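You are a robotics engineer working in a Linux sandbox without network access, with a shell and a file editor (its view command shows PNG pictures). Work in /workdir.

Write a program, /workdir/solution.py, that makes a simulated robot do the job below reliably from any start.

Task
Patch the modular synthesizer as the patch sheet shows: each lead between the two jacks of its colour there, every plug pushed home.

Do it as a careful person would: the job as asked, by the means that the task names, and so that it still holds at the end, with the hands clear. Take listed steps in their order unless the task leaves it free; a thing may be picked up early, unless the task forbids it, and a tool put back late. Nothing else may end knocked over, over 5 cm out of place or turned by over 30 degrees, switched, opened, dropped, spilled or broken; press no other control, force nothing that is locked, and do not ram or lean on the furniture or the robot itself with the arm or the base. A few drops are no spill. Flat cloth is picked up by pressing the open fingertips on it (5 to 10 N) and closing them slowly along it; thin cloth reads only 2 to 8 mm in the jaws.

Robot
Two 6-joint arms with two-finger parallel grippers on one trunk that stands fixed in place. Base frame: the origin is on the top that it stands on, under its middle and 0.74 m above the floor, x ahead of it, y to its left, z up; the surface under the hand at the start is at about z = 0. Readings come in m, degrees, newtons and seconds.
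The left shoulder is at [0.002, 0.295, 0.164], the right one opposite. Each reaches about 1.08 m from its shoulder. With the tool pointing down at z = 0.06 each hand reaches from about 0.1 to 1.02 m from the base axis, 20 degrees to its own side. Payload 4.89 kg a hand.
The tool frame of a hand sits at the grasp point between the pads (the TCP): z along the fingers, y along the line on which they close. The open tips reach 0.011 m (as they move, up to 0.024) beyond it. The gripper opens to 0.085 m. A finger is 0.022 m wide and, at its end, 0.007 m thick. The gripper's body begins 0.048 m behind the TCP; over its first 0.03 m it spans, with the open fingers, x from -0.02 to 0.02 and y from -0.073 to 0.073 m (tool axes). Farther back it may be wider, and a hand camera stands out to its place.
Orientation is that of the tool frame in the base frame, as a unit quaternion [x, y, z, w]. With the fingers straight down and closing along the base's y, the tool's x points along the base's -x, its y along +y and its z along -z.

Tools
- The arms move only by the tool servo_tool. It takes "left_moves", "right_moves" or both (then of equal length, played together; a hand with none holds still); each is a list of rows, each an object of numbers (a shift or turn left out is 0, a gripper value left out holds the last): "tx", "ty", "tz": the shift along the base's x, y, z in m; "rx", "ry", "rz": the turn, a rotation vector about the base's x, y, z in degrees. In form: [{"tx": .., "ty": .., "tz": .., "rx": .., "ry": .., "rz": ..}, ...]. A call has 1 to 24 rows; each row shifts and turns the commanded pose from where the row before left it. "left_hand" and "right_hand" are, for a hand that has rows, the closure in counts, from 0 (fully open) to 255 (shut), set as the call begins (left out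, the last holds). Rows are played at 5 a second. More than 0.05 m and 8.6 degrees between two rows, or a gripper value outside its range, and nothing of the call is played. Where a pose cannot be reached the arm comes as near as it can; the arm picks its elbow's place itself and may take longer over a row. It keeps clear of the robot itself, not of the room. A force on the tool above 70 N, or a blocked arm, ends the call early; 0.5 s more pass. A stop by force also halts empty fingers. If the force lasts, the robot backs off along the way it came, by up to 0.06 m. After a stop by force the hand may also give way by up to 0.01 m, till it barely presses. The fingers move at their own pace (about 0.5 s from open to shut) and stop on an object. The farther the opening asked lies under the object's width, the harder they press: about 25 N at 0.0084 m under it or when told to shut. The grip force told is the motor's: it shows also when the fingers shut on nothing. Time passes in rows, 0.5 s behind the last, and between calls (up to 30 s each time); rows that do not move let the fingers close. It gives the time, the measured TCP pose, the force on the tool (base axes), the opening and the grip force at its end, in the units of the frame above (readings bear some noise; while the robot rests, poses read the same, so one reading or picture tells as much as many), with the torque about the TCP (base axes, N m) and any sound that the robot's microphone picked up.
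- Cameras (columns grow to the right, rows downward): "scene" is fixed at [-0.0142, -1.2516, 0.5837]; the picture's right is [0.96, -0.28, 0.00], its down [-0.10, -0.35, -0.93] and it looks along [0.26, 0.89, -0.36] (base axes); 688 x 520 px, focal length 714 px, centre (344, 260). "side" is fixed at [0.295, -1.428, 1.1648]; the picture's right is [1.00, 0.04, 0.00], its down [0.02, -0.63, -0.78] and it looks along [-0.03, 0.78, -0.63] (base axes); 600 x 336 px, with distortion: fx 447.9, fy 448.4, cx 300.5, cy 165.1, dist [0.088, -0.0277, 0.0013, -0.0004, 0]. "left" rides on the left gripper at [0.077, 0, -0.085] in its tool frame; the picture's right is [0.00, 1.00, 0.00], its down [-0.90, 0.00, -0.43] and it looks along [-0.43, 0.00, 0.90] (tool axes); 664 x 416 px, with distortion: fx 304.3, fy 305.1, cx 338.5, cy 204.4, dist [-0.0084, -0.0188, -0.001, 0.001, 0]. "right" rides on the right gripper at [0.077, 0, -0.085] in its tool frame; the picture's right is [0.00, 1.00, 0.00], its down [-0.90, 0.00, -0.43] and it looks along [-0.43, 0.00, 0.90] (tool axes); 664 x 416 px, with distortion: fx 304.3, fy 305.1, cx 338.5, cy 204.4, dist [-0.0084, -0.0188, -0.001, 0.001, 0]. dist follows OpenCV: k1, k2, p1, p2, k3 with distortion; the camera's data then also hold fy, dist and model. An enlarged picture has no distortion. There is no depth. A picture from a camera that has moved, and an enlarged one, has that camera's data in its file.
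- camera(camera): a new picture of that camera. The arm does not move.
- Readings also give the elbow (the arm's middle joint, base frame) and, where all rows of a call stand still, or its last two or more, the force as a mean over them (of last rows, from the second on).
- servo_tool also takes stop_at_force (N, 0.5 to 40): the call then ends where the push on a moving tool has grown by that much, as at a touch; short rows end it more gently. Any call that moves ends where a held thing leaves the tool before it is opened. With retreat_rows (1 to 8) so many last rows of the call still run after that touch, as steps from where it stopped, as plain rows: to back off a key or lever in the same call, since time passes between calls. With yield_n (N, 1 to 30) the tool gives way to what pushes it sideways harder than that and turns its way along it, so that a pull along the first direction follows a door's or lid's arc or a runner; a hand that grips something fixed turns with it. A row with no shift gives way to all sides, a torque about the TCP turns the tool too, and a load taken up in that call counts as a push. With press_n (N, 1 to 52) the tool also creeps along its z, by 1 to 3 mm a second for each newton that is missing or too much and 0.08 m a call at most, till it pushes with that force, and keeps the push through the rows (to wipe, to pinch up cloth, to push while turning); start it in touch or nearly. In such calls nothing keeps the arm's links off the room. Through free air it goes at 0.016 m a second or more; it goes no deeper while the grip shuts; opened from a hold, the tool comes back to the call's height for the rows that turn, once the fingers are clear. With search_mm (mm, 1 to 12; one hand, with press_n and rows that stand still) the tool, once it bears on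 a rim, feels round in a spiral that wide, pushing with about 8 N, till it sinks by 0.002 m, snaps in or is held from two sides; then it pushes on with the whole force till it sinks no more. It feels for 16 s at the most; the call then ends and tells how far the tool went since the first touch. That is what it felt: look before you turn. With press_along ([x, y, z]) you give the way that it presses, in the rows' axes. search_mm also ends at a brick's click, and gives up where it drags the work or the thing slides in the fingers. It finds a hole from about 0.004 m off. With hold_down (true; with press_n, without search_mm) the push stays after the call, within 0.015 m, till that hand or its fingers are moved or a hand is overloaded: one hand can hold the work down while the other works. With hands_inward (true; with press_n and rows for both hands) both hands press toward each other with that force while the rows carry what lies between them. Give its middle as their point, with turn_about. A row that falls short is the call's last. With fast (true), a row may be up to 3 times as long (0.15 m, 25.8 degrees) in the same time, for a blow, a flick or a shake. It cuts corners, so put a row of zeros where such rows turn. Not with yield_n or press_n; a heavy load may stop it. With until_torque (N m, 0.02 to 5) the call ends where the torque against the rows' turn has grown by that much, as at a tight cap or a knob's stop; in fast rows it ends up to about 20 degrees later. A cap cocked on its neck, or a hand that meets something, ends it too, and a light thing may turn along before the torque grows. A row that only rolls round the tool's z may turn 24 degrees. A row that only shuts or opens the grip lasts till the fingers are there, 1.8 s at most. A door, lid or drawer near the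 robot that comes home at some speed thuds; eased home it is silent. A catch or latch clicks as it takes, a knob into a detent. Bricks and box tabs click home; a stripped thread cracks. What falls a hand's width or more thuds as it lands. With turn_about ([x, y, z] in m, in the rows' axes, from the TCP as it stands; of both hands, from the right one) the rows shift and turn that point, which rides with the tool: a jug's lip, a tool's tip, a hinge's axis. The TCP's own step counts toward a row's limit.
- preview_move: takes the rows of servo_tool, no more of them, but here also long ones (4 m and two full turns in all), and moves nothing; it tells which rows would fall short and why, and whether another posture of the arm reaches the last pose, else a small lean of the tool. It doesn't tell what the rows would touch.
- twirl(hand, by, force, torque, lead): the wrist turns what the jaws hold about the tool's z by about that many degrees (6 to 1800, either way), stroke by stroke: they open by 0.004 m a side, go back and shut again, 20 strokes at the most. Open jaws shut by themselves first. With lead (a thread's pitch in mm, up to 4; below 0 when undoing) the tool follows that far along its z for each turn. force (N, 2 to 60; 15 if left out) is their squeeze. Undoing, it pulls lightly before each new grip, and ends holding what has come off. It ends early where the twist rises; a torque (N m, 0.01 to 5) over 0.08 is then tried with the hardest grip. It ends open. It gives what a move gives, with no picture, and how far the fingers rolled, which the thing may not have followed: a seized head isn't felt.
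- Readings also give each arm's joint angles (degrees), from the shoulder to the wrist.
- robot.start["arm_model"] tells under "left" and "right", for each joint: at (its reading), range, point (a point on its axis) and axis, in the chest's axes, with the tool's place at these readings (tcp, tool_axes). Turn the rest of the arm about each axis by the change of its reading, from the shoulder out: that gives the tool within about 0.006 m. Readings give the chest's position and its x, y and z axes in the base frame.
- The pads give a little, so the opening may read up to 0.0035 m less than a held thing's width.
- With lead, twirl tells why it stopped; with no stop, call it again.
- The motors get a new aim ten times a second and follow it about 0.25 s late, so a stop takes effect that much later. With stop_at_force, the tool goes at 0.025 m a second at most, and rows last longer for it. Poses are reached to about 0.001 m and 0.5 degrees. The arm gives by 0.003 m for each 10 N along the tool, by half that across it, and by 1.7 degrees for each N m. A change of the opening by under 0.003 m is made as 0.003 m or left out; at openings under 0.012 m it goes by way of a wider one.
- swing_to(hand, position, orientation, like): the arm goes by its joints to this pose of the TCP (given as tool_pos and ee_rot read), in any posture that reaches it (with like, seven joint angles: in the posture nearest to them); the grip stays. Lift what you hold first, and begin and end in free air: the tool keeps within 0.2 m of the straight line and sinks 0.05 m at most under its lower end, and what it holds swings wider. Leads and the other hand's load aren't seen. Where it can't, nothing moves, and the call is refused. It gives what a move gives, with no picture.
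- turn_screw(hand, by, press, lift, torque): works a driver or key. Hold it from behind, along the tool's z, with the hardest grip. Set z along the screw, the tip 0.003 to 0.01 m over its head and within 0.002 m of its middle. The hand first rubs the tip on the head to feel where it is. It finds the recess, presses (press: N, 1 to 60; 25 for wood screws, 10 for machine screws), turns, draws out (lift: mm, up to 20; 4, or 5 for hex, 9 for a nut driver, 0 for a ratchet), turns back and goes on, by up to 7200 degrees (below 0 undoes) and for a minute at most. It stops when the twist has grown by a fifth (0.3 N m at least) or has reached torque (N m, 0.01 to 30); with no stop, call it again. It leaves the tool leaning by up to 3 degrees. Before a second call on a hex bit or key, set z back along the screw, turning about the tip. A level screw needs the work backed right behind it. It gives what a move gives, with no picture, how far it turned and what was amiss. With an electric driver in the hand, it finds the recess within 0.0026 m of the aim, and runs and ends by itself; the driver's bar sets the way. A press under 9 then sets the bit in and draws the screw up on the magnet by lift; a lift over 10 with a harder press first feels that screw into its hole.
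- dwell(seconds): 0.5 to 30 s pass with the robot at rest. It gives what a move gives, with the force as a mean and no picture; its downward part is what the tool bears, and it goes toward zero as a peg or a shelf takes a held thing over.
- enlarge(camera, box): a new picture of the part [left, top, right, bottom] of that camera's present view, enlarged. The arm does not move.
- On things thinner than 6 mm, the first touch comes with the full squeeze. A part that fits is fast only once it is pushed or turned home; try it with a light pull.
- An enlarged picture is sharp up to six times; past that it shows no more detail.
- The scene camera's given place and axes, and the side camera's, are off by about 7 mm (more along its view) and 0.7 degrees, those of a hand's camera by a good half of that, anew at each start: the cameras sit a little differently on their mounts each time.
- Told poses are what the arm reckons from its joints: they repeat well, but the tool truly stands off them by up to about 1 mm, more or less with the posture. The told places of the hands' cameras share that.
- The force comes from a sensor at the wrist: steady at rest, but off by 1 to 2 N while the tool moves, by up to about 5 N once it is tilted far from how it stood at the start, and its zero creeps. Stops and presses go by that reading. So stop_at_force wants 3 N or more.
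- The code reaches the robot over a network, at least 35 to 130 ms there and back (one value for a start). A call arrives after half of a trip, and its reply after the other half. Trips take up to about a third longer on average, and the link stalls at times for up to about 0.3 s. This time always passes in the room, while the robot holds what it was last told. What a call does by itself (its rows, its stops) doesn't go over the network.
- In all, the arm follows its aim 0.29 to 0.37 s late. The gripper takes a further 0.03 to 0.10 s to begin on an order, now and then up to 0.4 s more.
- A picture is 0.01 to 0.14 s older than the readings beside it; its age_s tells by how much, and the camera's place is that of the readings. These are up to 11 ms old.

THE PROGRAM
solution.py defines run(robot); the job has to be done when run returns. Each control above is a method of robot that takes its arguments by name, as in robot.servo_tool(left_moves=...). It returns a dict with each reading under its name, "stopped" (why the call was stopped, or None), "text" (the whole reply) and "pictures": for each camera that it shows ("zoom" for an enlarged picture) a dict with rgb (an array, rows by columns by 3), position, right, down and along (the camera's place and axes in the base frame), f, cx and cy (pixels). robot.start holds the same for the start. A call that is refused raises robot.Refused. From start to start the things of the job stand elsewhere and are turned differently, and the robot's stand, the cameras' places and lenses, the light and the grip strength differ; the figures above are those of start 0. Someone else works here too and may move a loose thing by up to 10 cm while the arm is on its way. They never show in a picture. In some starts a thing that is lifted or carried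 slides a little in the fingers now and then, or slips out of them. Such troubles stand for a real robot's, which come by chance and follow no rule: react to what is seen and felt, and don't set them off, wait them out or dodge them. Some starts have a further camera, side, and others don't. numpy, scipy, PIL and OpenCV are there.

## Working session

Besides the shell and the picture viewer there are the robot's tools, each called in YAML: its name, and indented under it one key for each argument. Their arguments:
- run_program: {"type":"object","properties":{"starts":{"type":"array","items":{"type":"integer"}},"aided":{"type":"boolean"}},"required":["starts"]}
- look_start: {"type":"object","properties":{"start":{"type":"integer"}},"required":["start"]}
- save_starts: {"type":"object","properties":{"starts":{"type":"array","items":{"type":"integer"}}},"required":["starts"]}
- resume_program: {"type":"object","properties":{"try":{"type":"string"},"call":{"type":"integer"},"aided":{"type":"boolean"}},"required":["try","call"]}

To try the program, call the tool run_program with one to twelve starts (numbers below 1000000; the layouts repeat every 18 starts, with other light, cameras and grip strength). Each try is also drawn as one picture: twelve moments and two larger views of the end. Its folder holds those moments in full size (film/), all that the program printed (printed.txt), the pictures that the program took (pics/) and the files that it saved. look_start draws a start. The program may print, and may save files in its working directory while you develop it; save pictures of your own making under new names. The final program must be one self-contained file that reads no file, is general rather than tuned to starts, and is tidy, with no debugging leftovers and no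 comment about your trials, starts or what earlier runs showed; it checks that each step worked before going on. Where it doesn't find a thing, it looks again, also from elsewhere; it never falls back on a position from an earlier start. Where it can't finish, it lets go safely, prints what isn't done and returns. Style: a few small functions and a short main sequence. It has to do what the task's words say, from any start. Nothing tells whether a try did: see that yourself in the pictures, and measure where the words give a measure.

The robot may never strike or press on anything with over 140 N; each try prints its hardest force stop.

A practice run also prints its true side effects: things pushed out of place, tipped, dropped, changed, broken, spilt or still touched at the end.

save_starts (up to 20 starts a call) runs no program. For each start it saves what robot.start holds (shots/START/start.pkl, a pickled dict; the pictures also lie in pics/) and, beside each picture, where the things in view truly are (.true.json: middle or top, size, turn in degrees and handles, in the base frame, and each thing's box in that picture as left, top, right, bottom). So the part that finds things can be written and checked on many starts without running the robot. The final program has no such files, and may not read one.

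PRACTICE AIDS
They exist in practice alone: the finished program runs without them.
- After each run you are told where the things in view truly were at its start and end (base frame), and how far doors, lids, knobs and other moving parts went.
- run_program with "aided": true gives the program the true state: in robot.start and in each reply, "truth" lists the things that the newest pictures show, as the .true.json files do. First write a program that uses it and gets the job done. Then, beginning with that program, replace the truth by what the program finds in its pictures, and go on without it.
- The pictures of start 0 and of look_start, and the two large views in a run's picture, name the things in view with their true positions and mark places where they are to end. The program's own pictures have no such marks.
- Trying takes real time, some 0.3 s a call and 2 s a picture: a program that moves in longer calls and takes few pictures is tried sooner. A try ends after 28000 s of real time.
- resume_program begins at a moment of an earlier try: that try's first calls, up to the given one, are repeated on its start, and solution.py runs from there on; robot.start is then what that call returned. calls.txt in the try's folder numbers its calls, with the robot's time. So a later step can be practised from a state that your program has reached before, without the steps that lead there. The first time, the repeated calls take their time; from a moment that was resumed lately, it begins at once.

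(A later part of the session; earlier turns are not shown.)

```bash
cd /workdir && sed -n 1,560p solution.py
```

```text
"""Patch the modular synthesizer as its patch sheet shows.

The hand cameras find the panel, are calibrated on its jacks, and read the sheet.
Each lead is lifted by one plug, so that the other hangs pin down and can be taken so in
mid-air. When both hands hold a plug that way, each sets its plug in and pushes it home.
"""
import collections
import functools
import itertools

import cv2
import numpy as np
from scipy.optimize import least_squares
from scipy.spatial.transform import Rotation

X, Y, UP = np.eye(3)

# The panel, from its middle: u to the right, v to the back. Jacks 0-9 are the front row.
PANEL_HEIGHT = 0.048
PANEL_HALF = np.array([0.1645, 0.067])
MODULE = 0.06096
COLUMNS = (np.arange(10) - 4.5) * MODULE / 2
JACKS = np.array([(u, v) for v in (-0.0423, -0.0051) for u in COLUMNS])
KNOBS = np.array([(u, 0.0381) for u in COLUMNS])
RING, FINE = 0.0053, 0.0002

# The sheet: its lean, the scale of its drawing and the height of the drawing's middle.
SHEET_LEAN, SHEET_SCALE, SHEET_HEIGHT = np.radians(30), 1.29, 0.1635

# A plug, along its axis from the front face of its barrel.
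PIN, BARREL, SLEEVE, RADIUS = 0.014, 0.026, 0.036, 0.0055
Plug = collections.namedtuple("Plug", "face axis")

# Hues as log(red / green) and log(green / blue), with the panel's print taken for grey.
HUES = {"red": (0.92, 0.03), "yellow": (0.19, 1.07), "orange": (0.61, 0.69),
        "purple": (0.42, -0.69), "blue": (-0.37, -0.56), "green": (-0.65, 0.43)}
DULL_HUES = [(0.0, 0.0), (0.13, 0.18), (0.32, 0.38), (0.38, 0.1), (-0.15, -0.15)]

# The hand, in the tool frame.
PAD_TIP, PAD_HALF = 0.0238, 0.011
PAD_CORNER = np.array([PAD_HALF, 0.0, PAD_TIP])
SLANT, WIDE_SLANT = (np.array([np.sin(a), 0.0, np.cos(a)]) for a in np.radians([35, 44]))
BY_BARREL = Plug(np.array([0.0045, 0.0, 0.0337]), SLANT)
BY_BARREL_WIDE = Plug(np.array([0.0075, 0.0, 0.0333]), WIDE_SLANT)
BY_SHOULDER = Plug(PAD_CORNER + BARREL * SLANT, SLANT)
EYE = np.array([0.077, 0.0, -0.085])
SIGHT = np.array([-0.204, 0.0, 0.979])
JOINT_RANGE = np.array([[-150, 150], [-60, 100], [10, 160], [-60, 267], [20, 160], [-171, 171]])
PARKED = np.array([-12.0, -30.0, 95.0, 65.0, 90.0, 0.0])


class Trouble(Exception):
    """A step did not work."""


def attempt(step, *arguments):
    """Does a step; returns whether it worked, and tells what went wrong if not."""
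    try:
        step(*arguments)
    except Trouble as trouble:
        print(f"Trouble: {trouble}.")
        return False
    return True


# ---------------------------------------------------------------- geometry

def unit(v):
    v = np.asarray(v, float)
    return v / np.maximum(np.linalg.norm(v, axis=-1, keepdims=True), 1e-12)


def cross(a, b):
    return np.array([a[1] * b[2] - a[2] * b[1], a[2] * b[0] - a[0] * b[2], a[0] * b[1] - a[1] * b[0]])


def length(v):
    return float(np.linalg.norm(v))


def angle(a, b):
    return float(np.degrees(np.arccos(np.clip(unit(a) @ unit(b), -1, 1))))


def level(radians):
    return np.array([np.cos(radians), np.sin(radians), 0.0])


def turn(axis, degrees):
    return Rotation.from_rotvec(unit(axis) * np.radians(degrees)).as_matrix()


def frame(z, y):
    """Axes, as columns, with the given z and with y as near to the given one as can be."""
    z = unit(z)
    y = unit(y - z * (z @ y))
    return np.column_stack([cross(y, z), y, z])


def change(start, end):
    """The shift and the turn, in degrees, from one pose to another."""
    return np.r_[end[0] - start[0], Rotation.from_matrix(end[1] @ start[1].T).as_rotvec(degrees=True)]


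def span(start, end):
    """Distance and angle from one pose to another."""
    row = change(start, end)
    return length(row[:3]), length(row[3:])


def part_way(start, end, share):
    row = change(start, end) * share
    return start[0] + row[:3], Rotation.from_rotvec(row[3:], degrees=True).as_matrix() @ start[1]


def shifted(pose, by):
    return pose[0] + by, pose[1]


def drawn_back(pose, by):
    return shifted(pose, -by * pose[1][:, 2])


def in_room(pose, plug):
    return Plug(pose[0] + pose[1] @ plug.face, pose[1] @ plug.axis)


def in_hand(pose, plug):
    return Plug((plug.face - pose[0]) @ pose[1], plug.axis @ pose[1])


def holding(held, face, heading, axis=-UP):
    """The tool pose that has a held plug's face at a place, with the hand off to that heading from it."""
    axes = frame(axis, cross(axis, level(heading))) @ frame(held.axis, Y).T
    return face - axes @ held.face, axes


def lattice(low, high, step):
    return np.stack(np.meshgrid(*(np.arange(a, b + 1e-9, step) for a, b in zip(low, high))), -1).reshape(-1, 3)


def corners(points):
    return np.array(list(itertools.product(*zip(points.min(0), points.max(0)))))


def rod_gaps(points, rods):
    """Distances from points (rows) to the surfaces of rods (columns), each two ends and a radius."""
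    start, along = rods[:, :3], rods[:, 3:6] - rods[:, :3]
    offset = points[:, None] - start
    share = np.clip((offset * along).sum(2) / np.maximum((along * along).sum(1), 1e-12), 0, 1)
    return np.linalg.norm(offset - share[..., None] * along, axis=2) - rods[:, 6]


class Plane:
    """A rectangle's middle with its right and up directions."""

    def __init__(self, middle, right, up):
        self.middle, self.right, self.up = np.asarray(middle, float), right, up

    def at(self, uv):
        uv = np.asarray(uv, float)
        return self.middle + uv[..., :1] * self.right + uv[..., 1:2] * self.up

    def grid(self, width, height, step):
        u, v = (np.arange(-round(size / step / 2), round(size / step / 2) + 1) * step
                for size in (width, height))
        return self.at(np.stack(np.meshgrid(u, v), -1))

    def moved(self, middle):
        return Plane(middle, self.right, self.up)


def panel_plane(middle, heading):
    return Plane(middle, level(heading - np.pi / 2), level(heading))


def sheet_plane(middle, heading):
    up = UP * np.cos(SHEET_LEAN) + level(heading) * np.sin(SHEET_LEAN)
    return Plane(middle, SHEET_SCALE * level(heading - np.pi / 2), SHEET_SCALE * up)


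# ---------------------------------------------------------------- the arms' shape

def forward(side, joints):
    """The tool's pose and the arm's links as rods; side is 1 for the left arm, -1 for the right."""
    pan, lift, bend, nod, tip, roll = np.radians(joints)
    ahead = level(-side * pan)
    inward = -side * cross(UP, ahead)
    shoulder = np.array([0.06, 0.42 * side, 0.164])
    elbow = shoulder + 0.425 * (ahead * np.sin(lift) + UP * np.cos(lift))
    wrist = elbow + 0.392 * (ahead * np.sin(lift + bend) + UP * np.cos(lift + bend))
    pitch = lift + bend - nod
    link = ahead * np.cos(pitch) - UP * np.sin(pitch)
    z = -(UP * np.cos(pitch) + ahead * np.sin(pitch)) * np.sin(tip) + inward * np.cos(tip)
    x = -link * np.cos(roll) + cross(z, link) * np.sin(side * roll)
    hub = wrist + 0.134 * inward + 0.1 * link
    rods = np.array([[*a, *b, r] for a, b, r in (
        (shoulder - 0.164 * UP, shoulder, 0.075),
        (shoulder, shoulder + 0.145 * inward, 0.068),
        (shoulder + 0.138 * inward, elbow + 0.138 * inward, 0.056),
        (elbow + 0.145 * inward, elbow, 0.066),
        (elbow, wrist, 0.045),
        (wrist - 0.015 * inward, wrist + 0.134 * inward, 0.046),
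        (hub - 0.125 * link, hub, 0.046),
        (hub - 0.025 * z, hub + 0.115 * z, 0.043))])
    return (hub + 0.242 * z, np.column_stack([x, cross(z, x), z])), rods


def inverse(side, pose):
    """The joints for a tool pose with the elbow up, or None."""
    place, axes = pose
    z = axes[:, 2]
    hub = place - 0.242 * z - [0.06, 0.42 * side, 0.164]
    radius = np.hypot(hub[0], hub[1])
    if radius < 0.17:
        return None
    heading = np.arctan2(hub[1], hub[0]) + side * np.arcsin(0.134 / radius)
    ahead = level(heading)
    pitch = (np.arctan2(-z @ ahead, -z[2]) + np.pi) % (2 * np.pi) - np.pi
    link = ahead * np.cos(pitch) - UP * np.sin(pitch)
    out, high = (hub - 0.1 * link) @ ahead, hub[2] - 0.1 * link[2]
    cosine = (out ** 2 + high ** 2 - 0.425 ** 2 - 0.392 ** 2) / (2 * 0.425 * 0.392)
    if abs(cosine) > 1:
        return None
    bend = np.arccos(cosine)
    lift = np.arctan2(out, high) - np.arctan2(0.392 * np.sin(bend), 0.425 + 0.392 * cosine)
    tip = np.arccos(np.clip(-side * z @ cross(UP, ahead), -1, 1))
    roll = side * np.arctan2(axes[:, 0] @ cross(z, link), -axes[:, 0] @ link)
    joints = np.degrees([-side * heading, lift, bend, lift + bend - pitch, tip, roll])
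    return joints if np.all((JOINT_RANGE[:, 0] < joints) & (joints < JOINT_RANGE[:, 1])) else None


@functools.lru_cache(maxsize=None)
def finger_points(opening):
    """Points on the two fingertips, in the tool frame."""
    across = np.linspace(-PAD_HALF, PAD_HALF, 5)
    layers = ((0.0, PAD_TIP), (0.0075, PAD_TIP), (0.0135, 0.018))
    return np.array([(x, side * (opening / 2 + y), z) for y, end in layers for x in across
                     for z in np.linspace(-0.012, end, 7) for side in (-1, 1)])


@functools.lru_cache(maxsize=None)
def hand_balls(opening):
    """Balls that hold the hand behind its fingertips, camera included, in the tool frame."""
    half = opening / 2
    balls = [(0.082, 0, -0.101, 0.023), (0.052, 0, -0.118, 0.012), (0, 0, -0.125, 0.043)]
    for side in (-1, 1):
        balls += [(0, side * (half + 0.011), -0.022, 0.017), (0, side * (half + 0.025), -0.030, 0.017),
                  (0, side * (half + 0.008), -0.045, 0.020), (0, side * (half + 0.037), -0.048, 0.018),
                  (0, side * (half + 0.048), -0.067, 0.018), (0, side * 0.02, -0.080, 0.029)]
        balls += [(-0.046, side * 0.008, z, 0.013) for z in (-0.095, -0.115)]
    return np.array(balls)


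def link_balls(rods):
    share = np.linspace(0, 1, 7)[:, None, None]
    centres = rods[:, :3] * (1 - share) + rods[:, 3:6] * share
    return np.column_stack([centres.reshape(-1, 3), np.tile(rods[:, 6], 7)])


# ---------------------------------------------------------------- the room

def solid(*faces):
    """A convex body from its faces, each an outward normal and a point."""
    return np.array([[*unit(normal), unit(normal) @ np.asarray(point, float)] for normal, point in faces])


def block(plane, low, high, top):
    """The upright block over a rectangle of a level plane."""
    return solid((-plane.right, plane.at(low)), (-plane.up, plane.at(low)),
                 (plane.right, plane.at(high)), (plane.up, plane.at(high)), (UP, top * UP))


def solid_gap(points, radii, solids):
    return min(((points @ body[:, :3].T - body[:, 3]).max(1) - radii).min() for body in solids)


class Room:
    """What the arms have to keep clear of, and what has been plugged in so far."""

    MAST = np.array([[0, 0, 0, 0, 0, 0.07, 0.05], [-0.08, 0, 0.09, 0.03, 0, 0.09, 0.035],
                     [0, 0, 0.1, -0.2, 0, 0.8, 0.025]])

    def __init__(self):
        self.panel = self.sheet = self.lettering = None
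        self.plugged, self.home, self.desk_views = {}, set(), []
        self.build()

    def jack(self, number):
        return self.panel.at(JACKS[number])

    def build(self):
        """hard stops everything, clutter all but the fingertips; cords may lie within soft."""
        self.hard = [solid((UP, -0.001 * UP)), solid((X, -0.36 * X))]
        self.clutter = [solid((UP, 0.008 * UP))]
        self.soft = [solid((UP, 0.03 * UP))]
        self.rods = self.MAST
        panel = self.panel
        if panel is None:
            self.soft += [solid((UP, 0.27 * UP)), solid((-Y, 0.57 * Y))]
            return
        top = panel.middle[2]
        self.hard += [block(panel, -PANEL_HALF + (0, 0.002), PANEL_HALF - (0, 0.002), top - 0.001),
                      solid((-panel.up, panel.at((0, 0.34)))), solid((panel.right, panel.at((-0.68, 0)))),
                      block(panel, (0.6, -0.1), (2, 1), 0.3)]
        self.hard += [block(panel, (u - 0.007, -0.069), (u + 0.007, 0.069), top + 0.005)
                      for u in (-0.1585, 0.1585)]
        self.clutter.append(block(panel, (0.4, -0.12), (2, 1), 0.024))
        ahead, high = (0.1, 0.105) if self.plugged else (0.04, 0.06)
        self.soft.append(block(panel, -PANEL_HALF - (0, ahead), PANEL_HALF + (0, ahead - 0.04), top + high))
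        self.hard.append(self.sheet_stand())
        knobs = [[*p, *(p + 0.011 * UP), 0.012] for p in panel.at(KNOBS)]
        self.rods = np.vstack([self.MAST, knobs])

    def sheet_stand(self):
        sheet = self.sheet
        if sheet is None:
            return block(self.panel, (-0.45, 0.09), (0.45, 1), 0.28)
        front = unit(cross(sheet.right, sheet.up))
        return solid((front, sheet.middle + 0.008 * front), (UP, 0.275 * UP),
                     (sheet.right, sheet.at((0.169, 0))), (-sheet.right, sheet.at((-0.169, 0))))

    def hides(self, eye, places):
        """Which of the places lie behind the sheet from there."""
        sheet = self.sheet
        front = cross(sheet.right, sheet.up)
        share = (sheet.middle - eye) @ front / ((places - eye) @ front)
        uv = (eye + share[:, None] * (places - eye) - sheet.middle) @ np.transpose([sheet.right, sheet.up])
        return np.all(np.abs(uv / SHEET_SCALE ** 2 + (0, 0.028)) < (0.166, 0.118), axis=1) & (share > 0)

    def note(self, jack, colour):
        """Notes the plug that stands in a jack; None for no plug."""
        self.home.discard(jack)
        self.plugged = {number: plug for number, plug in {**self.plugged, jack: colour}.items() if plug}
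        self.build()

    def plug_rods(self, but=None, cords=False):
        """The standing plugs as rods, with the upright starts of their cords if wanted."""
        parts = [(BARREL - 0.002, 0.007), (SLEEVE, 0.0045)] + [(0.046, 0.004)] * cords
        places = [self.jack(number) for number in self.plugged if number != but]
        return np.array([[*p, *(p + high * UP), radius] for p in places for high, radius in parts]).reshape(-1, 7)

# ---------------------------------------------------------------- pictures

class View:
    """A picture with its camera; mount is the camera's shift and turn from where it is told to be."""

    def __init__(self, picture, mount, white):
        self.picture, self.rgb, self.white = picture, picture["rgb"], white
        left, _, right = np.linalg.svd([picture["right"], picture["down"], picture["along"]])
        self.told = left @ right
        self.focal = np.array([picture["f"], picture.get("fy", picture["f"])])
        self.centre = np.array([picture["cx"], picture["cy"]]) - 0.5
        self.lens = np.asarray(picture.get("dist", np.zeros(5)), float)
        self.set_mount(mount)

    def set_mount(self, mount):
        self.eye = self.picture["position"] + mount[:3] @ self.told
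        self.axes = Rotation.from_rotvec(mount[3:]).as_matrix() @ self.told

    def depth(self, points):
        return (points - self.eye) @ self.axes[2]

    def scale(self, points):
        """Pixels to the metre at these points."""
        return self.focal[0] / np.maximum(self.depth(points), 1e-3)

    def project(self, points):
        local = (points - self.eye) @ self.axes.T
        x, y = (np.clip(local[..., k] / np.maximum(local[..., 2], 1e-3), -2, 2) for k in (0, 1))
        k1, k2, p1, p2, k3 = self.lens
        square = np.minimum(x * x + y * y, 2)
        gain = 1 + square * (k1 + square * (k2 + square * k3))
        bent = [x * gain + 2 * p1 * x * y + p2 * (square + 2 * x * x),
                y * gain + p1 * (square + 2 * y * y) + 2 * p2 * x * y]
        return np.stack(bent, -1) * self.focal + self.centre

    def shows(self, points):
        pixels = self.project(points)
        return np.all((pixels > 1) & (pixels < np.array(self.rgb.shape[1::-1]) - 2), axis=-1)

    def on_level(self, point, height):
        """The place at that height which is seen in line with a point."""
        return self.eye + (point - self.eye) * (height - self.eye[2]) / (point[2] - self.eye[2])

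    def sample(self, points, image):
        return pick(image, self.project(points))

    def grey(self):
        return self.rgb.astype(np.float32).mean(2)

    def hue(self):
        logs = np.log(cv2.GaussianBlur(self.rgb.astype(np.float32), (0, 0), 0.7) + 6)
        return logs[..., :2] - logs[..., 1:] - np.float32(self.white)

    def mask(self, colour, near):
        """From 0 to 1, how surely each pixel has this colour; glints on things near that point are filled."""
        def off(hue):
            return np.hypot(self.hue[..., 0] - hue[0], self.hue[..., 1] - hue[1])

        rivals = [hue for name, hue in HUES.items() if name != colour] + DULL_HUES
        sure = np.clip(0.5 + (np.min([off(hue) for hue in rivals], 0) - off(HUES[colour])) / 0.2, 0, 1)
        size = 2 * int(0.0013 * self.scale(near)) + 1
        return cv2.morphologyEx(sure, cv2.MORPH_CLOSE, cv2.getStructuringElement(cv2.MORPH_ELLIPSE, (size, size)))


def pick(image, pixels):
    """An image's values at the given pixels, zero outside it."""
    flat = pixels.reshape(-1, 2).astype(np.float32)
    padded = np.vstack([flat, np.zeros((-len(flat) % 256, 2), np.float32)]).reshape(-1, 256, 2)
    values = cv2.remap(image, padded, None, cv2.INTER_LINEAR)
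    return values.reshape(-1, *image.shape[2:])[:len(flat)].reshape(pixels.shape[:-1] + image.shape[2:])


@functools.lru_cache(maxsize=None)
def panel_pattern(step):
    """The panel's print in shades of grey: dark strips, knobs and jacks."""
    uv = Plane(np.zeros(3), X, Y).grid(0.304, 0.126, step / 2)[..., :2]
    pattern = np.full(uv.shape[:2], 0.7, np.float32)
    in_module = (uv[..., 0] + MODULE / 2) % MODULE - MODULE / 2
    pattern[(np.abs(in_module) < 0.0282) & (np.abs(uv[..., 1] + 0.0382) < 0.0156)] = 0.28
    for centres, radius, shade in ((KNOBS, 0.008, 0.22), (JACKS, RING, 0.48)):
        for centre in centres:
            pattern[np.linalg.norm(uv - centre, axis=2) < radius] = shade
    return cv2.GaussianBlur(pattern, (0, 0), 1.2)[::2, ::2].copy()


def match_panel(view, planes, width, height, step):
    """How well the panel's print is seen at best in any of the planes, and that plane set on it."""
    pattern = panel_pattern(step)
    smooth = cv2.GaussianBlur(view.grey, (0, 0), 0.4 * step * view.scale(planes[0].middle)) - view.grey.mean()
    grain = np.random.default_rng(0).standard_normal((500, 500), np.float32)
    best = (-1.0, None)
    for plane in planes:
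        grid = plane.grid(width, height, step)
        flat = view.sample(grid, smooth) + grain[:grid.shape[0], :grid.shape[1]]
        _, score, _, (column, row) = cv2.minMaxLoc(cv2.matchTemplate(flat, pattern, cv2.TM_CCOEFF_NORMED))
        if score > best[0]:
            best = score, plane.moved(grid[row + pattern.shape[0] // 2, column + pattern.shape[1] // 2])
    return best


def heading_of(plane):
    return np.arctan2(plane.right[1], plane.right[0]) + np.pi / 2


def find_panel(view):
    planes = [panel_plane((0.33, 0, PANEL_HEIGHT), heading) for heading in np.radians(np.arange(-40, 41, 2))]
    score, rough = match_panel(view, planes, 0.9, 0.6, 0.002)
    planes = [panel_plane(rough.middle, heading_of(rough) + more) for more in np.radians(np.arange(-2, 2, 0.5))]
    return match_panel(view, planes, 0.324, 0.144, 0.001) if score > 0.4 else (score, None)


def find_sheet(view, panel):
    score, sheet = 0, sheet_plane(panel.at((0, 0.23)) + (SHEET_HEIGHT - PANEL_HEIGHT) * UP, heading_of(panel))
    for reach, degrees, width, step in ((0.1, 20, 0.7, 0.003), (0.02, 4, 0.36, 0.002), (0.004, 1, 0.334, 0.001)):
        middle, heading = sheet.middle * (1, 1, 0) + SHEET_HEIGHT * UP, heading_of(sheet)
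        planes = [sheet_plane(middle + level(heading) * reach * a, heading + np.radians(degrees) * b)
                  for a, b in itertools.product(np.linspace(-1, 1, 11), np.linspace(-1, 1, 9))]
        score, sheet = match_panel(view, planes, width, width - 0.18, step)
    return score, sheet


def find_rings(view, panel, reach=0.0045):
    """The numbers of the jacks whose rings are seen near their places, and the rings' pixels."""
    step = 0.0002
    offsets = Plane(np.zeros(3), X, Y).grid(0.0128, 0.0128, step)[..., :2]
    rim = np.exp(-0.5 * ((np.linalg.norm(offsets, axis=2) - RING) / 0.0004) ** 2).astype(np.float32)
    outward = (unit(offsets) * rim[..., None]).astype(np.float32)
    numbers, pixels = [], []
    for number, place in enumerate(panel.at(JACKS)):
        grid = panel.moved(place).grid(0.0128 + 2 * reach, 0.0128 + 2 * reach, step)
        if not view.shows(grid[::len(grid) - 1, ::len(grid) - 1]).all():
            continue
        flat = cv2.GaussianBlur(view.sample(grid, view.grey), (0, 0), 1.5)
        slope = np.stack(np.gradient(flat)[::-1], -1) * (1 if number >= 10 else -1)
        size = np.linalg.norm(slope, axis=2, keepdims=True)
        slope = (slope / np.sqrt(size + 1e-3)).astype(np.float32)
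        fit = cv2.matchTemplate(slope, outward, cv2.TM_CCORR)
        total = cv2.matchTemplate(np.sqrt(size).astype(np.float32), rim, cv2.TM_CCORR)
        _, peak, _, (column, row) = cv2.minMaxLoc(fit)
        if peak > 0.8 * total[row, column] and 0 < min(row, column) and max(row, column) < len(fit) - 1:
            shift = [(a - c) / (2 * (a - 2 * b + c)) for a, b, c in
                     (fit[row, column - 1:column + 2], fit[row - 1:row + 2, column])]
            uv = (np.array([column, row]) + shift - len(fit) // 2) * step
            numbers.append(number)
            pixels.append(view.project(panel.moved(place).at(uv)))
    return numbers, np.array(pixels)


def adjust(panel, sightings):
    """The panel's pose and both cameras' mounts that explain the sightings (side, view, rings) best."""
    def unpack(x):
        return panel_plane(x[:3], x[3]), {1: x[4:10], -1: x[10:16]}, x[16:].reshape(-1, 3)

    def misfit(x):
        plane, mounts, wobble = unpack(x)
        parts = [wobble.ravel() / 0.0004, [(x[2] - PANEL_HEIGHT) / 0.001]]
        parts += [mount / np.repeat([0.004, 0.008], 3) for mount in mounts.values()]
        for (side, view, (numbers, pixels)), shift in zip(sightings, wobble):
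            view.set_mount(mounts[side])
            places = plane.at(JACKS[numbers]) + shift
            parts.append(((view.project(places) - pixels) / view.scale(places)[:, None]).ravel() / 0.0002)
        return np.concatenate(parts)

    start = np.r_[panel.middle, heading_of(panel), np.zeros(12 + 3 * len(sightings))]
    return unpack(least_squares(misfit, start, loss="soft_l1", f_scale=2.0, x_scale=0.001).x)[:2]


def markings(grey, valid, uv):
    """Fine light and dark marks in a square-on picture, and the part of it that counts as the panel's face."""
    valid = np.float32(valid & np.all(np.abs(uv + (0, 0.018)) < (0.151, 0.045), axis=-1))
    valid = cv2.erode(cv2.morphologyEx(valid, cv2.MORPH_CLOSE, np.ones((5, 5))), np.ones((9, 9)))
    fine, coarse = (cv2.GaussianBlur(np.log(grey + 8) * valid, (0, 0), blur)
                    / (cv2.GaussianBlur(valid, (0, 0), blur) + 1e-4) for blur in (1.5, 7))
    return np.tanh((fine - coarse) / 0.15) * valid, valid


def read_lettering(sightings):
    """The marks on the empty panel, laid out by its jacks, as most of the fullest sightings show them."""
    uv, marks = Plane(np.zeros(3), X, Y).grid(0.36, 0.18, FINE)[..., :2], []
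    for _, view, (numbers, pixels) in sorted(sightings, key=lambda sighting: -len(sighting[2][0]))[:5]:
        layout = cv2.perspectiveTransform(uv, cv2.findHomography(JACKS[numbers], pixels)[0])
        marks.append(markings(pick(view.grey, layout), True, uv)[0])
    return np.median(marks, 0)


def find_jack(view, room, jack):
    """Where a jack is seen, by the lettering around it that neither leads nor the held pin hide; else where it was."""
    uv = Plane(np.r_[JACKS[jack], 0], X, Y).grid(0.06, 0.06, FINE)[..., :2]
    grid, place = room.panel.at(uv), room.jack(jack)
    toward = unit((view.eye - place) * (1, 1, 0))
    along, across = (grid - place) @ toward, (grid - place) @ cross(toward, UP)
    clear = (along > -0.028) & ((along > -0.004) | (np.abs(across) > 0.003))
    dull = np.linalg.norm(view.sample(grid, view.hue), axis=2) < 0.42
    seen, valid = markings(view.sample(grid, view.grey), view.shows(grid) & clear & dull, uv)
    known = cv2.getRectSubPix(room.lettering, (421, 421), JACKS[jack] / FINE + (900, 450))
    power = np.maximum(cv2.matchTemplate(known ** 2, valid, cv2.TM_CCORR) * (seen ** 2).sum(), 1e4)
    _, score, _, best = cv2.minMaxLoc(cv2.matchTemplate(known, seen, cv2.TM_CCORR) / np.sqrt(power))
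    return room.panel.at(JACKS[jack] + (60 - np.array(best)) * FINE) if score > 0.38 else place


def print_hue(view, panel):
    """The mean hue of the panel's light print."""
    grid = panel.moved(panel.at((0, 0.008))).grid(0.29, 0.04, 0.002)
    grid = grid[view.shows(grid)]
    grey = view.sample(grid, view.grey)
    return view.sample(grid, view.hue)[grey > 0.8 * np.median(grey)].mean(0) + view.white


def read_sheet(view, sheet):
    """For each colour on the sheet its two jacks, or None if the picture leaves a doubt."""
    shares = []
    for colour in HUES:
        mask = view.mask(colour, sheet.middle)
        shares.append([cv2.blur(view.sample(sheet.moved(place).grid(0.014, 0.014, 0.0005), mask), (13, 13))
                       [6:-6, 6:-6].max() for place in sheet.at(JACKS)])
    shares = np.array(shares)
```

```bash
cd /workdir && sed -n 560,1130p solution.py
```

```text
    shares = np.array(shares)
    marked = (shares > 0.7) & (shares == shares.max(0))
    patch = {colour: list(np.flatnonzero(row)) for colour, row in zip(HUES, marked) if row.any()}
    clear = view.shows(sheet.at(JACKS)).all() and patch and all(len(jacks) == 2 for jacks in patch.values())
    return patch if clear else None


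# ---------------------------------------------------------------- plugs in pictures

# Where a plug has its colour (weight above 0) and where not: mm behind its face, mm aside, weight.
PROBES = np.array([(s, t, 1 / 21) for s in (2, 7, 13, 19, 24) for t in (-3.8, 0, 3.8)]
                  + [(s, 0, 2 / 21) for s in (29, 34, 39)]
                  + [(s, t, -1 / 20) for s in (2, 7, 13, 19, 24) for t in (-7.5, 7.5)]
                  + [(s, t, -1 / 20) for s in (32, 37) for t in (-5.5, 5.5)]
                  + [(s, t, -2 / 20) for s, t in ((-3.5, -3.5), (-3.5, 3.5), (-8, 0))]) * (0.001, 0.001, 1)


def pointing(elevations, step):
    """Directions all round at each of the elevations, about that many degrees apart."""
    return np.array([level(heading) * np.cos(rise) + UP * np.sin(rise) for rise in np.radians(elevations)
                     for heading in np.linspace(0, 2 * np.pi, int(360 * np.cos(rise) / step) + 2)[1:]])


def likeness(views, masks, faces, axes):
    """How much each of these plugs looks like what the masks show, 1 at best."""
    total = 0
    for view, mask in zip(views, masks):
        aside = unit(np.cross(axes, faces - view.eye))
        points = faces[:, None] - PROBES[:, :1] * axes[:, None] + PROBES[:, 1:2] * aside[:, None]
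        total = total + view.sample(points, mask) @ PROBES[:, 2]
    return total / len(views)


def contour(view, plug):
    """Points on the barrel's outline as the view has it, and the way outward at each."""
    face, axis = plug
    sight = face - BARREL / 2 * axis - view.eye
    aside = unit(cross(axis, sight))
    bulge = -np.sign(axis @ sight) * cross(aside, axis)
    points = [(face - s * axis + RADIUS * way, way)
              for s in np.linspace(0.002, BARREL - 0.002, 10) for way in (aside, -aside)]
    points += [(face + RADIUS * (np.sin(a) * aside + np.cos(a) * bulge), axis) for a in np.linspace(-1.1, 1.1, 12)]
    return np.array(points).transpose(1, 0, 2)


def edges(view, mask, plug, reach):
    """For each point of the contour the nearby edge's pixel, the way across it, and whether there is one."""
    points, outward = contour(view, plug)
    pixels, scale = view.project(points), view.scale(plug.face)
    across = unit(view.project(points + 0.001 * outward) - pixels)
    offsets = np.arange(-round(2 * reach * scale) - 4, round(2 * reach * scale) + 5) / 2
    lines = pixels[:, None] + offsets[:, None] * across[:, None]
    shades = pick(cv2.GaussianBlur(view.rgb.astype(np.float32), (0, 0), 0.8), lines)
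    wide = max(2.0, 0.0005 * scale) * across[:, None]
    fall = pick(mask, lines - wide) - pick(mask, lines + wide)
    slope = np.linalg.norm(np.gradient(shades, axis=1), axis=2)
    best = np.clip((slope * (fall > 0.4)).argmax(1), 1, len(offsets) - 2)
    rows = np.arange(len(points))
    close = np.abs(offsets - offsets[best][:, None]) < wide.std() * 2.2
    weights = np.maximum(slope - 0.6 * slope[rows, best][:, None], 0) * close + 1e-9
    found = pixels + across * ((weights @ offsets) / weights.sum(1))[:, None]
    return found, across, fall[rows, best] > 0.4


def refine(views, masks, plug, doubt):
    """The plug set on the edges in the pictures; doubt is how far off its place may be."""
    axes = frame(plug.axis, X if abs(plug.axis[0]) < 0.7 else Y)

    def varied(x):
        return Plug(plug.face + x[:3], unit(plug.axis + axes[:, :2] @ x[3:] * 20))

    def misfit(x):
        parts = [x[:3] / doubt, x[3:] / 0.01]
        for view, (found, across, seen) in zip(views, sightings):
            off = ((view.project(contour(view, varied(x))[0]) - found) * across).sum(1)
            parts.append(off[seen] / (0.3 + 0.00005 * len(views) ** 2 * view.scale(plug.face) / 2))
        return np.concatenate(parts)

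    x = np.zeros(5)
    for reach in (0.0025, 0.0012, 0.0006):
        sightings = [edges(view, mask, varied(x), reach) for view, mask in zip(views, masks)]
        x = least_squares(misfit, x, loss="soft_l1", x_scale=0.001, max_nfev=15).x
    return varied(x)


def depth_inside(views, masks, places):
    """How deep each of the places lies within what all the masks show."""
    return np.min([view.sample(places, cv2.distanceTransform(np.uint8(mask > 0.5), cv2.DIST_L2, 5))
                   / view.scale(places) for view, mask in zip(views, masks)], 0)


def cord_at(views, colours, places):
    """Whether a cord of one of these colours runs through any of the places."""
    return any(depth_inside(views, [view.mask(colour, places[0]) for view in views], places).max() > 0.0014
               for colour in colours)


def find_plugs(views, colour, places, directions, doubt=0.003, least=0.62):
    """The plugs of a colour that lie at any of the places, the likeliest first."""
    masks = [view.mask(colour, places.mean(0)) for view in views]
    thickness = depth_inside(views, masks, places)
    axes = np.repeat(directions, 11, 0)
    ahead = axes * np.tile(np.linspace(0.003, BARREL - 0.003, 11), len(directions))[:, None]
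    found = []
    for _ in range(10):
        if thickness.max() < 0.0033:
            break
        seed = places[thickness.argmax()]
        best = likeness(views, masks, seed + ahead, axes).argmax()
        plug = refine(views, masks, Plug(seed + ahead[best], axes[best]), doubt)
        score = likeness(views, masks, plug.face[None], plug.axis[None])[0]
        thickness[np.linalg.norm(places - seed, axis=1) < 0.009] = 0
        if score > least:
            found.append((score, plug))
            thickness[rod_gaps(places, np.r_[plug.face, plug.face - SLEEVE * plug.axis, 0.01][None])[:, 0] < 0] = 0
    return [plug for _, plug in sorted(found, key=lambda entry: -entry[0])]


def slide_of(view, colour, plug):
    """How far a plug is seen ahead of where it should be along its axis, or None."""
    aside = unit(cross(plug.axis, view.eye - plug.face))
    rim = [plug.face + RADIUS * (np.sin(a) * aside + np.cos(a) * cross(aside, plug.axis))
           for a in np.linspace(-0.9, 0.9, 11)]
    slides = np.arange(-0.012, 0.012, 0.0001)
    shown = view.sample(rim + slides[:, None, None] * plug.axis, view.mask(colour, plug.face)).mean(1)
    fall = np.convolve(shown, np.repeat([-1, 0, 1], [20, 1, 20]) / 20, "valid")
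    return slides[20 + fall.argmax()] if fall.max() > 0.3 else None


def pin_tip(view, plug):
    """Where the tip of a plug's pin is seen, near where it should be."""
    aside = unit(cross(plug.axis, view.eye - plug.face))
    near = cross(aside, plug.axis)
    tip = plug.face + PIN * plug.axis
    shape = [(tip + 0.0009 * (np.sin(a) * aside + np.cos(a) * near), plug.axis) for a in np.linspace(-1, 1, 6)]
    for way in (aside, -aside):
        shape += [(tip - s * plug.axis + 0.00175 * way, way) for s in np.linspace(0.002, 0.009, 12)]
        shape += [(tip - s * plug.axis + (0.0009 + 0.6 * s) * way, unit(way + 0.6 * plug.axis))
                  for s in (0.0001, 0.0005, 0.0009)]
    points, outward = np.array(shape).transpose(1, 0, 2)
    steps = lattice((-0.002, -0.0007, 0), (0.002, 0.0002, 0), 0.00005)
    shifts = steps[:, :1] * aside + steps[:, 1:2] * plug.axis
    smooth = cv2.GaussianBlur(view.rgb.astype(np.float32), (0, 0), 1.0)
    inside, outside = (view.sample(points + shifts[:, None] + by * outward, smooth) for by in (-0.00012, 0.00012))
    bare = np.linalg.norm(view.sample(points + shifts[:, None] - 0.0005 * outward, view.hue), axis=2) < 0.6
    score = (np.sqrt(np.linalg.norm(inside - outside, axis=2)) * bare).mean(1)
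    return tip + shifts[(score - np.square((steps + (0, 0.00025, 0)) / (0.003, 0.0008, 1)).sum(1)).argmax()]


def find_hole(view, place, reach):
    """Where the dark hole of the jack at a place is seen, or None; it may be twice as far off along the view."""
    toward = unit((view.eye - place) * (1, 1, 0))
    grid = Plane(place, cross(toward, UP), toward).grid(0.007 + 2 * reach, 0.007 + 4.5 * reach, 0.0001)
    radius = np.linalg.norm(Plane(np.zeros(3), X, Y).grid(0.007, 0.007, 0.0001), axis=2)
    shades = np.interp(radius, [0.0019, 0.0023, 0.0026, 0.0029], [0, 1.3, 1.3, 1]).astype(np.float32)
    fit = cv2.matchTemplate(view.sample(grid, view.grey), shades, cv2.TM_CCOEFF_NORMED)
    _, score, _, (column, row) = cv2.minMaxLoc(fit)
    return grid[row + 35, column + 35] if score > 0.6 else None


def clutter(view, plug):
    """The share of the desk beside a plug, where the fingers go, that is covered by leads."""
    spots = [plug.face - s * plug.axis + t * unit(cross(UP, plug.axis))
             for s in np.arange(0.002, 0.03, 0.002) for t in np.r_[-0.02:-0.007:0.002, 0.008:0.021:0.002]]
    return sum(view.sample(np.array(spots), view.mask(colour, plug.face)).mean() for colour in HUES)


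# ---------------------------------------------------------------- an arm

def counts(opening):
    return int(round(np.clip(253 - opening * 2850, 0, 255))) if opening > 0 else 255


def arm_rods(side, joints, opening):
    """An arm with its hand as rods."""
    (place, axes), rods = forward(side, joints)
    hand = hand_balls(opening)
    centres = place + hand[:, :3] @ axes.T
    fingers = [*(place - 0.02 * axes[:, 2]), *(place + 0.02 * axes[:, 2]), opening / 2 + 0.014]
    return np.vstack([rods, np.column_stack([centres, centres, hand[:, 3]]), fingers])


def play(rows, **options):
    """One call with rows for one arm or both; returns why it was stopped, or None."""
    for arm, moves in rows.items():
        options[arm.name + "_moves"] = [dict(zip(("tx", "ty", "tz", "rx", "ry", "rz"), map(float, row)))
                                        for row in moves]
    try:
        reply = arm.robot.servo_tool(**options)
    except arm.robot.Refused as refusal:
        raise Trouble(f"a move was refused ({refusal})")
    for each in (arm, arm.other):
        each.read(reply)
    arm.sounds += [line for line in reply["text"].splitlines() if line.startswith("heard")]
    return reply["stopped"]


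def glide(paths, pace=1.0, **options):
    """Takes each arm through its poses, all together and with a soft start and stop."""
    paths = {arm: [arm.pose, *poses] for arm, poses in paths.items()}
    legs = np.max([[length(np.divide(span(a, b), (0.048, 8.4))) for a, b in zip(poses, poses[1:])]
                   for poses in paths.values()], 0)
    marks = np.r_[0, np.cumsum(legs * 1.6 / pace + 1e-6)]
    calls = int(marks[-1] / 23) + 1
    for call in range(calls):
        eased = (1 - np.cos(np.linspace(0, np.pi, int(marks[-1] / calls) + 3))) / 2
        stages = np.interp((call + eased) / calls * marks[-1], marks, np.arange(len(marks))).clip(0, len(legs) - 1e-9)
        rows = {}
        for arm, poses in paths.items():
            way = [part_way(poses[int(stage)], poses[int(stage) + 1], stage % 1) for stage in stages]
            rows[arm] = [change(a, b) for a, b in zip(way, way[1:])]
        stopped = play(rows, **options)
        if stopped:
            raise Trouble(f"a move was stopped ({stopped})")
    for arm, poses in paths.items():
        distance, degrees = span(arm.pose, poses[-1])
        if distance > 0.01 or degrees > 3:
            raise Trouble(f"the {arm.name} arm fell short")


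class Arm:
    """One arm with its hand and camera; held is the pose in the hand of a plug that is fit to be set in."""

    def __init__(self, robot, side, room):
        self.robot, self.side, self.room = robot, side, room
        self.name = "left" if side > 0 else "right"
        self.mount, self.white = np.zeros(6), np.zeros(2)
        self.other = self.held = self.tip = None
        self.gripping, self.sounds, self.strain = False, [], np.zeros(3)
        self.read(robot.start)

    def read(self, reply):
        self.pose = (np.array(reply[self.name + "_tool_pos"]),
                     Rotation.from_quat(reply[self.name + "_ee_rot"]).as_matrix())
        self.joints = np.delete(reply[self.name + "_joint angles"], 2)
        self.opening = reply[self.name + "_grip_width"]
        self.force = np.array(reply[self.name + "_ft_force"])
        self.rods = arm_rods(self.side, self.joints, round(self.opening, 2))
        if not self.holds:
            self.gripping, self.held = False, None

    @property
    def holds(self):
        return self.gripping and self.opening > 0.002

    def heard(self, sound):
        """Whether there was such a sound while this arm moved, since it was last asked."""
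        count = len(self.sounds)
        self.sounds = [line for line in self.sounds if sound not in line]
        return len(self.sounds) < count

    # --- what is free

    def gap(self, joints, opening, travelling=False, other=None, **plugs):
        """The least room, beyond the margins, between the arm in this posture and anything else."""
        room = self.room
        (place, axes), rods = forward(self.side, joints)
        tips = place + finger_points(opening) @ axes.T
        hand = hand_balls(opening)
        hand = np.column_stack([place + hand[:, :3] @ axes.T, hand[:, 3]])
        links = link_balls(rods[3:]) + (0, 0, 0, 0.012)
        balls = np.vstack([hand, links])
        solids = room.hard + (room.soft if travelling else [])
        fixed = np.vstack([room.rods, room.plug_rods(**plugs)])
        robot = np.vstack([self.other.rods if other is None else other, room.MAST, rods[:2]])
        return min(solid_gap(tips, 0, solids), solid_gap(balls[:, :3], balls[:, 3], solids + room.clutter),
                   rod_gaps(tips, fixed).min(), rod_gaps(tips[::7], robot).min() - 0.02,
                   (rod_gaps(hand[:, :3], fixed).min(1) - hand[:, 3]).min(),
                   (rod_gaps(balls[:, :3], robot).min(1) - balls[:, 3]).min() - 0.015,
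                   (rod_gaps(hand[:, :3], rods[2:5]).min(1) - hand[:, 3]).min() - 0.01,
                   (rod_gaps(links[:, :3], rods[2:3]).min(1) - links[:, 3]).reshape(7, -1)[:, 3:].min())

    def posture(self, pose, opening, travelling=False, **which):
        """The joints for a pose that is in reach and free, or None."""
        joints = inverse(self.side, pose)
        margin = 0.008 if travelling else 0.0
        return joints if joints is not None and self.gap(joints, opening, travelling, **which) > margin else None

    def can_follow(self, poses, opening, **which):
        """Whether the arm gets from each of the poses to the next in a straight line."""
        last = inverse(self.side, poses[0])
        for start, end in zip(poses, poses[1:]):
            for share in np.linspace(0, 1, int(length(np.divide(span(start, end), (0.012, 6)))) + 2)[1:]:
                joints = self.posture(part_way(start, end, share), opening, **which)
                if joints is None or last is None or np.abs(joints - last).max() > 40:
                    return False
                last = joints
        return True

    def route(self, goal, opening, **which):
        """Postures that lead through free air to the goal, or None."""
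        def steps(a, b):
            return np.linspace(a, b, int(np.abs(b - a).max() / 3) + 2)[1:]

        def free(a, b):
            least = min(0.005, self.gap(a, opening, True, **which) - 0.003)
            return all(self.gap(joints, opening, True, **which) > least for joints in steps(a, b))

        def raised(joints, by):
            higher = inverse(self.side, shifted(forward(self.side, joints)[0], by * UP))
            return joints if higher is None else higher

        start = self.joints
        random = np.random.default_rng(0)
        ways = [[]] + [[raised(start, by), raised(goal, by)] for by in (0.05, 0.12, 0.2)]
        ways += [[raised(start, 0.05), via, raised(goal, 0.05)] for via in
                 np.clip(random.normal((start + goal + PARKED) / 3, 22, (80, 6)), *JOINT_RANGE.T)]
        for way in ways:
            legs = list(zip([start] + way, way + [goal]))
            if all(free(a, b) for a, b in legs):
                return [joints for a, b in legs for joints in steps(a, b)]
        return None

    def can_come(self, poses, opening, **which):
        """Whether the arm gets through free air to the first of the poses, and then along them."""
        return (self.can_follow(poses, opening, **which)
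                and self.route(inverse(self.side, poses[0]), opening, other=which.get("other")) is not None)

    # --- moving

    def go(self, *poses, pace=0.5):
        for pose in poses:
            glide({self: [pose]}, pace)

    def creep(self, pose, force):
        """Goes slowly toward a pose; returns whether that force stopped it."""
        count = min(int(span(self.pose, pose)[0] / 0.0012) + 1, 24)
        return bool(play({self: [change(self.pose, pose) / count] * count}, stop_at_force=force))

    def bear(self, shift):
        """Aims that much farther against what is in the way; the arm's own give turns this into force."""
        aim, count = self.pose[0] + self.strain + shift, int(length(shift) / 0.0015) + 1
        stopped = play({self: [np.r_[shift / count, 0, 0, 0]] * count + [np.zeros(6)]})
        self.strain = np.zeros(3) if stopped else aim - self.pose[0]

    def ease(self):
        self.bear(-self.strain)
        self.strain = np.zeros(3)

    def open(self, opening):
        self.gripping, self.held = False, None
        play({self: np.zeros((2, 6))}, **{self.name + "_hand": counts(opening)})

    def grip(self):
        self.open(0.0)
        self.gripping = True

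    def travel(self, goal, opening=0.0):
        """Goes by the joints through free air to a posture; an empty hand gets that opening there."""
        if goal is None:
            raise Trouble(f"the {self.name} arm has no free posture")
        if np.abs(goal - self.joints).max() > 0.5:
            way = self.route(goal, round(self.opening, 2))
            if way is None:
                raise Trouble(f"the {self.name} arm finds no free way")
            glide({self: [forward(self.side, joints)[0] for joints in way]}, 0.7 if self.holds else 1.0)
        if not self.holds and abs(self.opening - opening) > 0.004:
            self.open(opening)

    def park(self):
        self.travel(PARKED)

    def lift(self, height):
        """Goes straight up, as near to that height as the arm can."""
        for rise in np.arange(height - self.pose[0][2], 0.005, -0.02):
            if self.can_follow([shifted(self.pose, min(rise, 0.04) * UP), shifted(self.pose, rise * UP)], 0.012):
                return self.go(shifted(self.pose, rise * UP), pace=0.7)

    def rise(self, degrees):
        """Turns by that much and rises with the fingers down, so that any cord slides off; fails if one tugs."""
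        low = self.pose[0] + 0.02 * UP, turn(UP, degrees) @ self.pose[1]
        upright = frame(-UP, low[1][:, 1])
        ways = ([low, (np.r_[drawn_back(low, by)[0][:2], high], upright)]
                for high in (0.35, 0.3) for by in (0.1, 0.05, 0.0, -0.05, -0.1))
        way = next((way for way in ways if self.can_follow(way, 0.018)), None)
        if way is None:
            raise Trouble(f"the {self.name} hand has no room to rise")
        glide({self: way}, 0.7, stop_at_force=7)

    def leave(self):
        """Draws the open hand back and rises, turning out from under a cord that has caught on it; then parks."""
        if self.pose[0][2] < 0.28:
            if self.opening < 0.015:
                self.open(0.018)
            back = drawn_back(self.pose, 0.05)
            for degrees in (0, -50 * self.side, 50 * self.side):
                self.go(back, pace=0.4)
                if attempt(self.rise, degrees):
                    break
            self.lift(0.3)
        self.park()

    # --- looking

    def viewpoint(self, eye, target, heading=None):
        """The nearest free posture that sets the camera at eye with the target clear of the fingers."""
        postures = []
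        for towards in [heading] if heading is not None else np.radians(np.arange(0, 360, 30)):
            axes = frame(target - eye, level(towards + np.pi / 2)) @ frame(SIGHT, Y).T
            postures.append(self.posture((eye - axes @ EYE, axes), 0.0, travelling=True))
        postures = [joints for joints in postures if joints is not None]
        return min(postures, key=lambda joints: np.abs(joints - self.joints).max(), default=None)

    def view(self, around=None):
        """A new picture, enlarged on the given points if there are any."""
        if around is None:
            return View(self.robot.camera(camera=self.name)["pictures"][self.name], self.mount, self.white)
        place, axes = self.pose
        whole = self.robot.start["pictures"][self.name]
        size = np.array(whole["rgb"].shape[1::-1])
        along = axes @ unit([-0.43, 0, 0.9026])
        here = View({**whole, "position": place + axes @ EYE, "right": axes[:, 1],
                     "down": cross(along, axes[:, 1]), "along": along}, self.mount, self.white)
        pixels = here.project(np.reshape(around, (-1, 3))).clip(0, size)
        half = size * np.clip((np.ptp(pixels, axis=0) / size).max(), 1 / 6, 1) / 2
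        middle = np.clip((pixels.min(0) + pixels.max(0)) / 2, half, size - half)
        box = [int(round(edge)) for edge in np.r_[middle - half, middle + half]]
        return View(self.robot.enlarge(camera=self.name, box=box)["pictures"]["zoom"], self.mount, self.white)

    def look(self, eye, target, around=None, heading=None):
        """A picture of the target from eye, with the other arm parked; None if the camera cannot get there."""
        self.other.park()
        joints = self.viewpoint(np.asarray(eye, float), np.asarray(target, float), heading)
        if joints is None:
            return None
        self.travel(joints)
        return self.view(around)


# ---------------------------------------------------------------- the survey

def outline(plane, half):
    return plane.at(np.array([(-1, -1), (1, -1), (1, 1), (-1, 1)]) * half)


def wake(robot):
    """The two arms, raised and drawn back."""
    room = Room()
    arms = [Arm(robot, side, room) for side in (1, -1)]
    arms[0].other, arms[1].other = arms[::-1]
    for arm in arms:
        place, axes = arm.pose
        above = np.r_[place[:2], max(place[2], 0.42)]
        arm.go((above, axes), (np.r_[min(place[0], 0.42), above[1:]], axes), pace=1.0)
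    return arms, room


def locate_panel(arms):
    for arm, (x, y) in itertools.product(arms, ((0.3, 0.0), (0.3, 0.12), (0.3, -0.12), (0.38, 0.0))):
        view = arm.look((x, y, 0.48), (x, y, 0), heading=0.0)
        score, panel = find_panel(view) if view else (0, None)
        if score > 0.6:
            return panel
    raise Trouble("the synthesizer is not in sight")


def sheet_sightings(arms, panel):
    """The sheet's plane and the arm that sees it, from one place after another."""
    heading = heading_of(panel)
    wide = sheet_plane(panel.at((0, 0.23)) + (SHEET_HEIGHT - PANEL_HEIGHT) * UP, heading)
    for arm, u in itertools.product(arms, (0.0, -0.1, 0.1)):
        view = arm.look(panel.at((u, -0.06)) + 0.35 * UP, wide.middle, outline(wide, (0.28, 0.12)), heading)
        score, sheet = find_sheet(view, panel) if view else (0, None)
        if score > 0.6:
            yield sheet, arm
    raise Trouble("the patch sheet cannot be read")


def calibrate(arms, room):
    """Looks at the jacks from several sides, and so finds the panel and the cameras' mounts exactly."""
    panel, sightings = room.panel, []
    target = panel.at((0, -0.022))
    for arm in arms:
        hues = []
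        for u, v, high, heading in ((0, 0, 0.2, 0), (0.03, -0.03, 0.23, 75), (0.12, -0.08, 0.2, 35),
                                    (0, -0.13, 0.14, 0), (-0.17, -0.16, 0.135, -50), (-0.12, -0.08, 0.2, -35),
                                    (-0.03, -0.03, 0.23, -75), (0.06, 0, 0.28, 40), (-0.06, 0, 0.28, -40),
                                    (0, -0.05, 0.3, 0)):
            view = len(hues) < 6 and arm.look(panel.at((u * arm.side, v)) + high * UP, target,
                                              outline(panel.moved(target), (0.15, 0.035)),
                                              heading_of(panel) + np.radians(heading * arm.side))
            if view:
                seen = match_panel(view, [panel], 0.33, 0.15, 0.001)[1]
                rings = find_rings(view, seen)
                if len(rings[0]) >= 8:
                    sightings.append((arm.side, view, rings))
                    hues.append(print_hue(view, seen))
        if len(hues) < 3:
            raise Trouble(f"the {arm.name} camera does not see the jacks")
        arm.white = np.median(hues, 0)
    room.panel, mounts = adjust(panel, sightings)
    room.lettering = read_lettering(sightings)
    for arm in arms:
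        arm.mount = mounts[arm.side]


def survey(arms, room):
    """Finds the panel and the sheet; returns each lead's colour with its left and right jack."""
    room.panel = locate_panel(arms)
    room.build()
    room.sheet, _ = next(sheet_sightings(arms, room.panel))
    room.build()
    calibrate(arms, room)
    for room.sheet, arm in sheet_sightings(arms[::-1], room.panel):
        room.build()
        view = arm.view(outline(room.sheet, (0.168, 0.08)))
        patch = read_sheet(view, match_panel(view, [room.sheet], 0.33, 0.15, 0.001)[1])
        if patch:
            return {colour: sorted(jacks, key=lambda jack: JACKS[jack, 0]) for colour, jacks in patch.items()}


# ---------------------------------------------------------------- a lead from the desk

def desk_views(arms, room):
    """Pictures of one part of the desk after another, each with its arm and the places that it shows."""
    yield from list(room.desk_views)
    room.desk_views.clear()
    parts = [(0.17, 0.24), (0.44, 0.28), (0.17, -0.22), (0.44, -0.26), (0.2, 0.0), (0.3, 0.5), (0.3, -0.45)]
    for x_off, (x, u) in itertools.product((0.0, 0.07), parts):
        target = np.array([x + x_off, room.panel.middle[1] - u, RADIUS])
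        places = lattice(target - (0.17, 0.22, 0), target + (0.17, 0.22, 0), 0.0015)
        for arm in sorted(arms, key=lambda arm: -arm.side * target[1]):
            view = arm.look((0.6 * target[0] + 0.12, target[1], 0.42), target, corners(places), 0.0)
            if view:
                room.desk_views.append((view, arm, places[~room.hides(view.eye, places)]))
                yield room.desk_views[-1]
                break


def rough_places(arms, room, colour):
    """Places that look like a plug of this colour, each with the arm that saw it."""
    for view, arm, places in desk_views(arms, room):
        for plug in find_plugs([view], colour, places, pointing([0], 10), 0.0002, 0.5)[:3]:
            yield plug.face - BARREL / 2 * plug.axis, arm


def on_desk(plug):
    """The plug, raised and levelled so that no part of its barrel is below the desk."""
    middle = plug.face - BARREL / 2 * plug.axis
    spare = max(middle[2] - RADIUS, 0.0)
    axis = unit(np.r_[plug.axis[:2], np.clip(plug.axis[2], -2 * spare / BARREL, 2 * spare / BARREL)])
    return Plug(np.r_[middle[:2], RADIUS + spare] + BARREL / 2 * axis, axis)


def lying_plugs(arm, colour, near):
    """The plugs of this colour around a place, seen from three sides.

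    The freest comes first; of two, the one that will leave the cord's bend away from this hand.
    """
    places = lattice((*(near[:2] - 0.06), 0.0055), (*(near[:2] + 0.06), 0.095), 0.0025)
    views = []
    for heading in np.radians([180, 60, -60, 120, -120, 0, 150, -150]):
        view = len(views) < 3 and arm.look(near + 0.08 * level(heading) + 0.29 * UP, near,
                                           corners(places[places[:, 2] < 0.04]))
        views += [view] if view else []
    plugs = find_plugs(views, colour, places, pointing([-45, -30, -15, 0, 15, 30, 45], 12)) if len(views) > 1 else []
    faces = [plug.face for plug in plugs]
    plugs.sort(key=lambda plug: (round(min(clutter(view, plug) for view in views) / 0.04),
                                 -arm.side * sum(cross(plug.axis, face - plug.face)[2] for face in faces)))
    return [on_desk(plug) for plug in plugs]


def from_above(plug, lean, way):
    """Poses that lead down to a lying plug and end across its barrel, just above what it lies on."""
    closing = unit(cross(plug.axis, UP))
    axes = frame(turn(closing, lean) @ cross(plug.axis, closing), way * closing)
    lowest = min(PAD_CORNER, PAD_CORNER * (-1, 1, 1), key=lambda corner: axes[2] @ corner) if lean else PAD_TIP * UP
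    grasp = plug.face - 0.015 * plug.axis - (0.0035 + 0.00004 * abs(lean)) * UP - axes @ lowest, axes
    return [shifted(drawn_back(grasp, 0.04), 0.14 * UP), drawn_back(grasp, 0.04), grasp]
```

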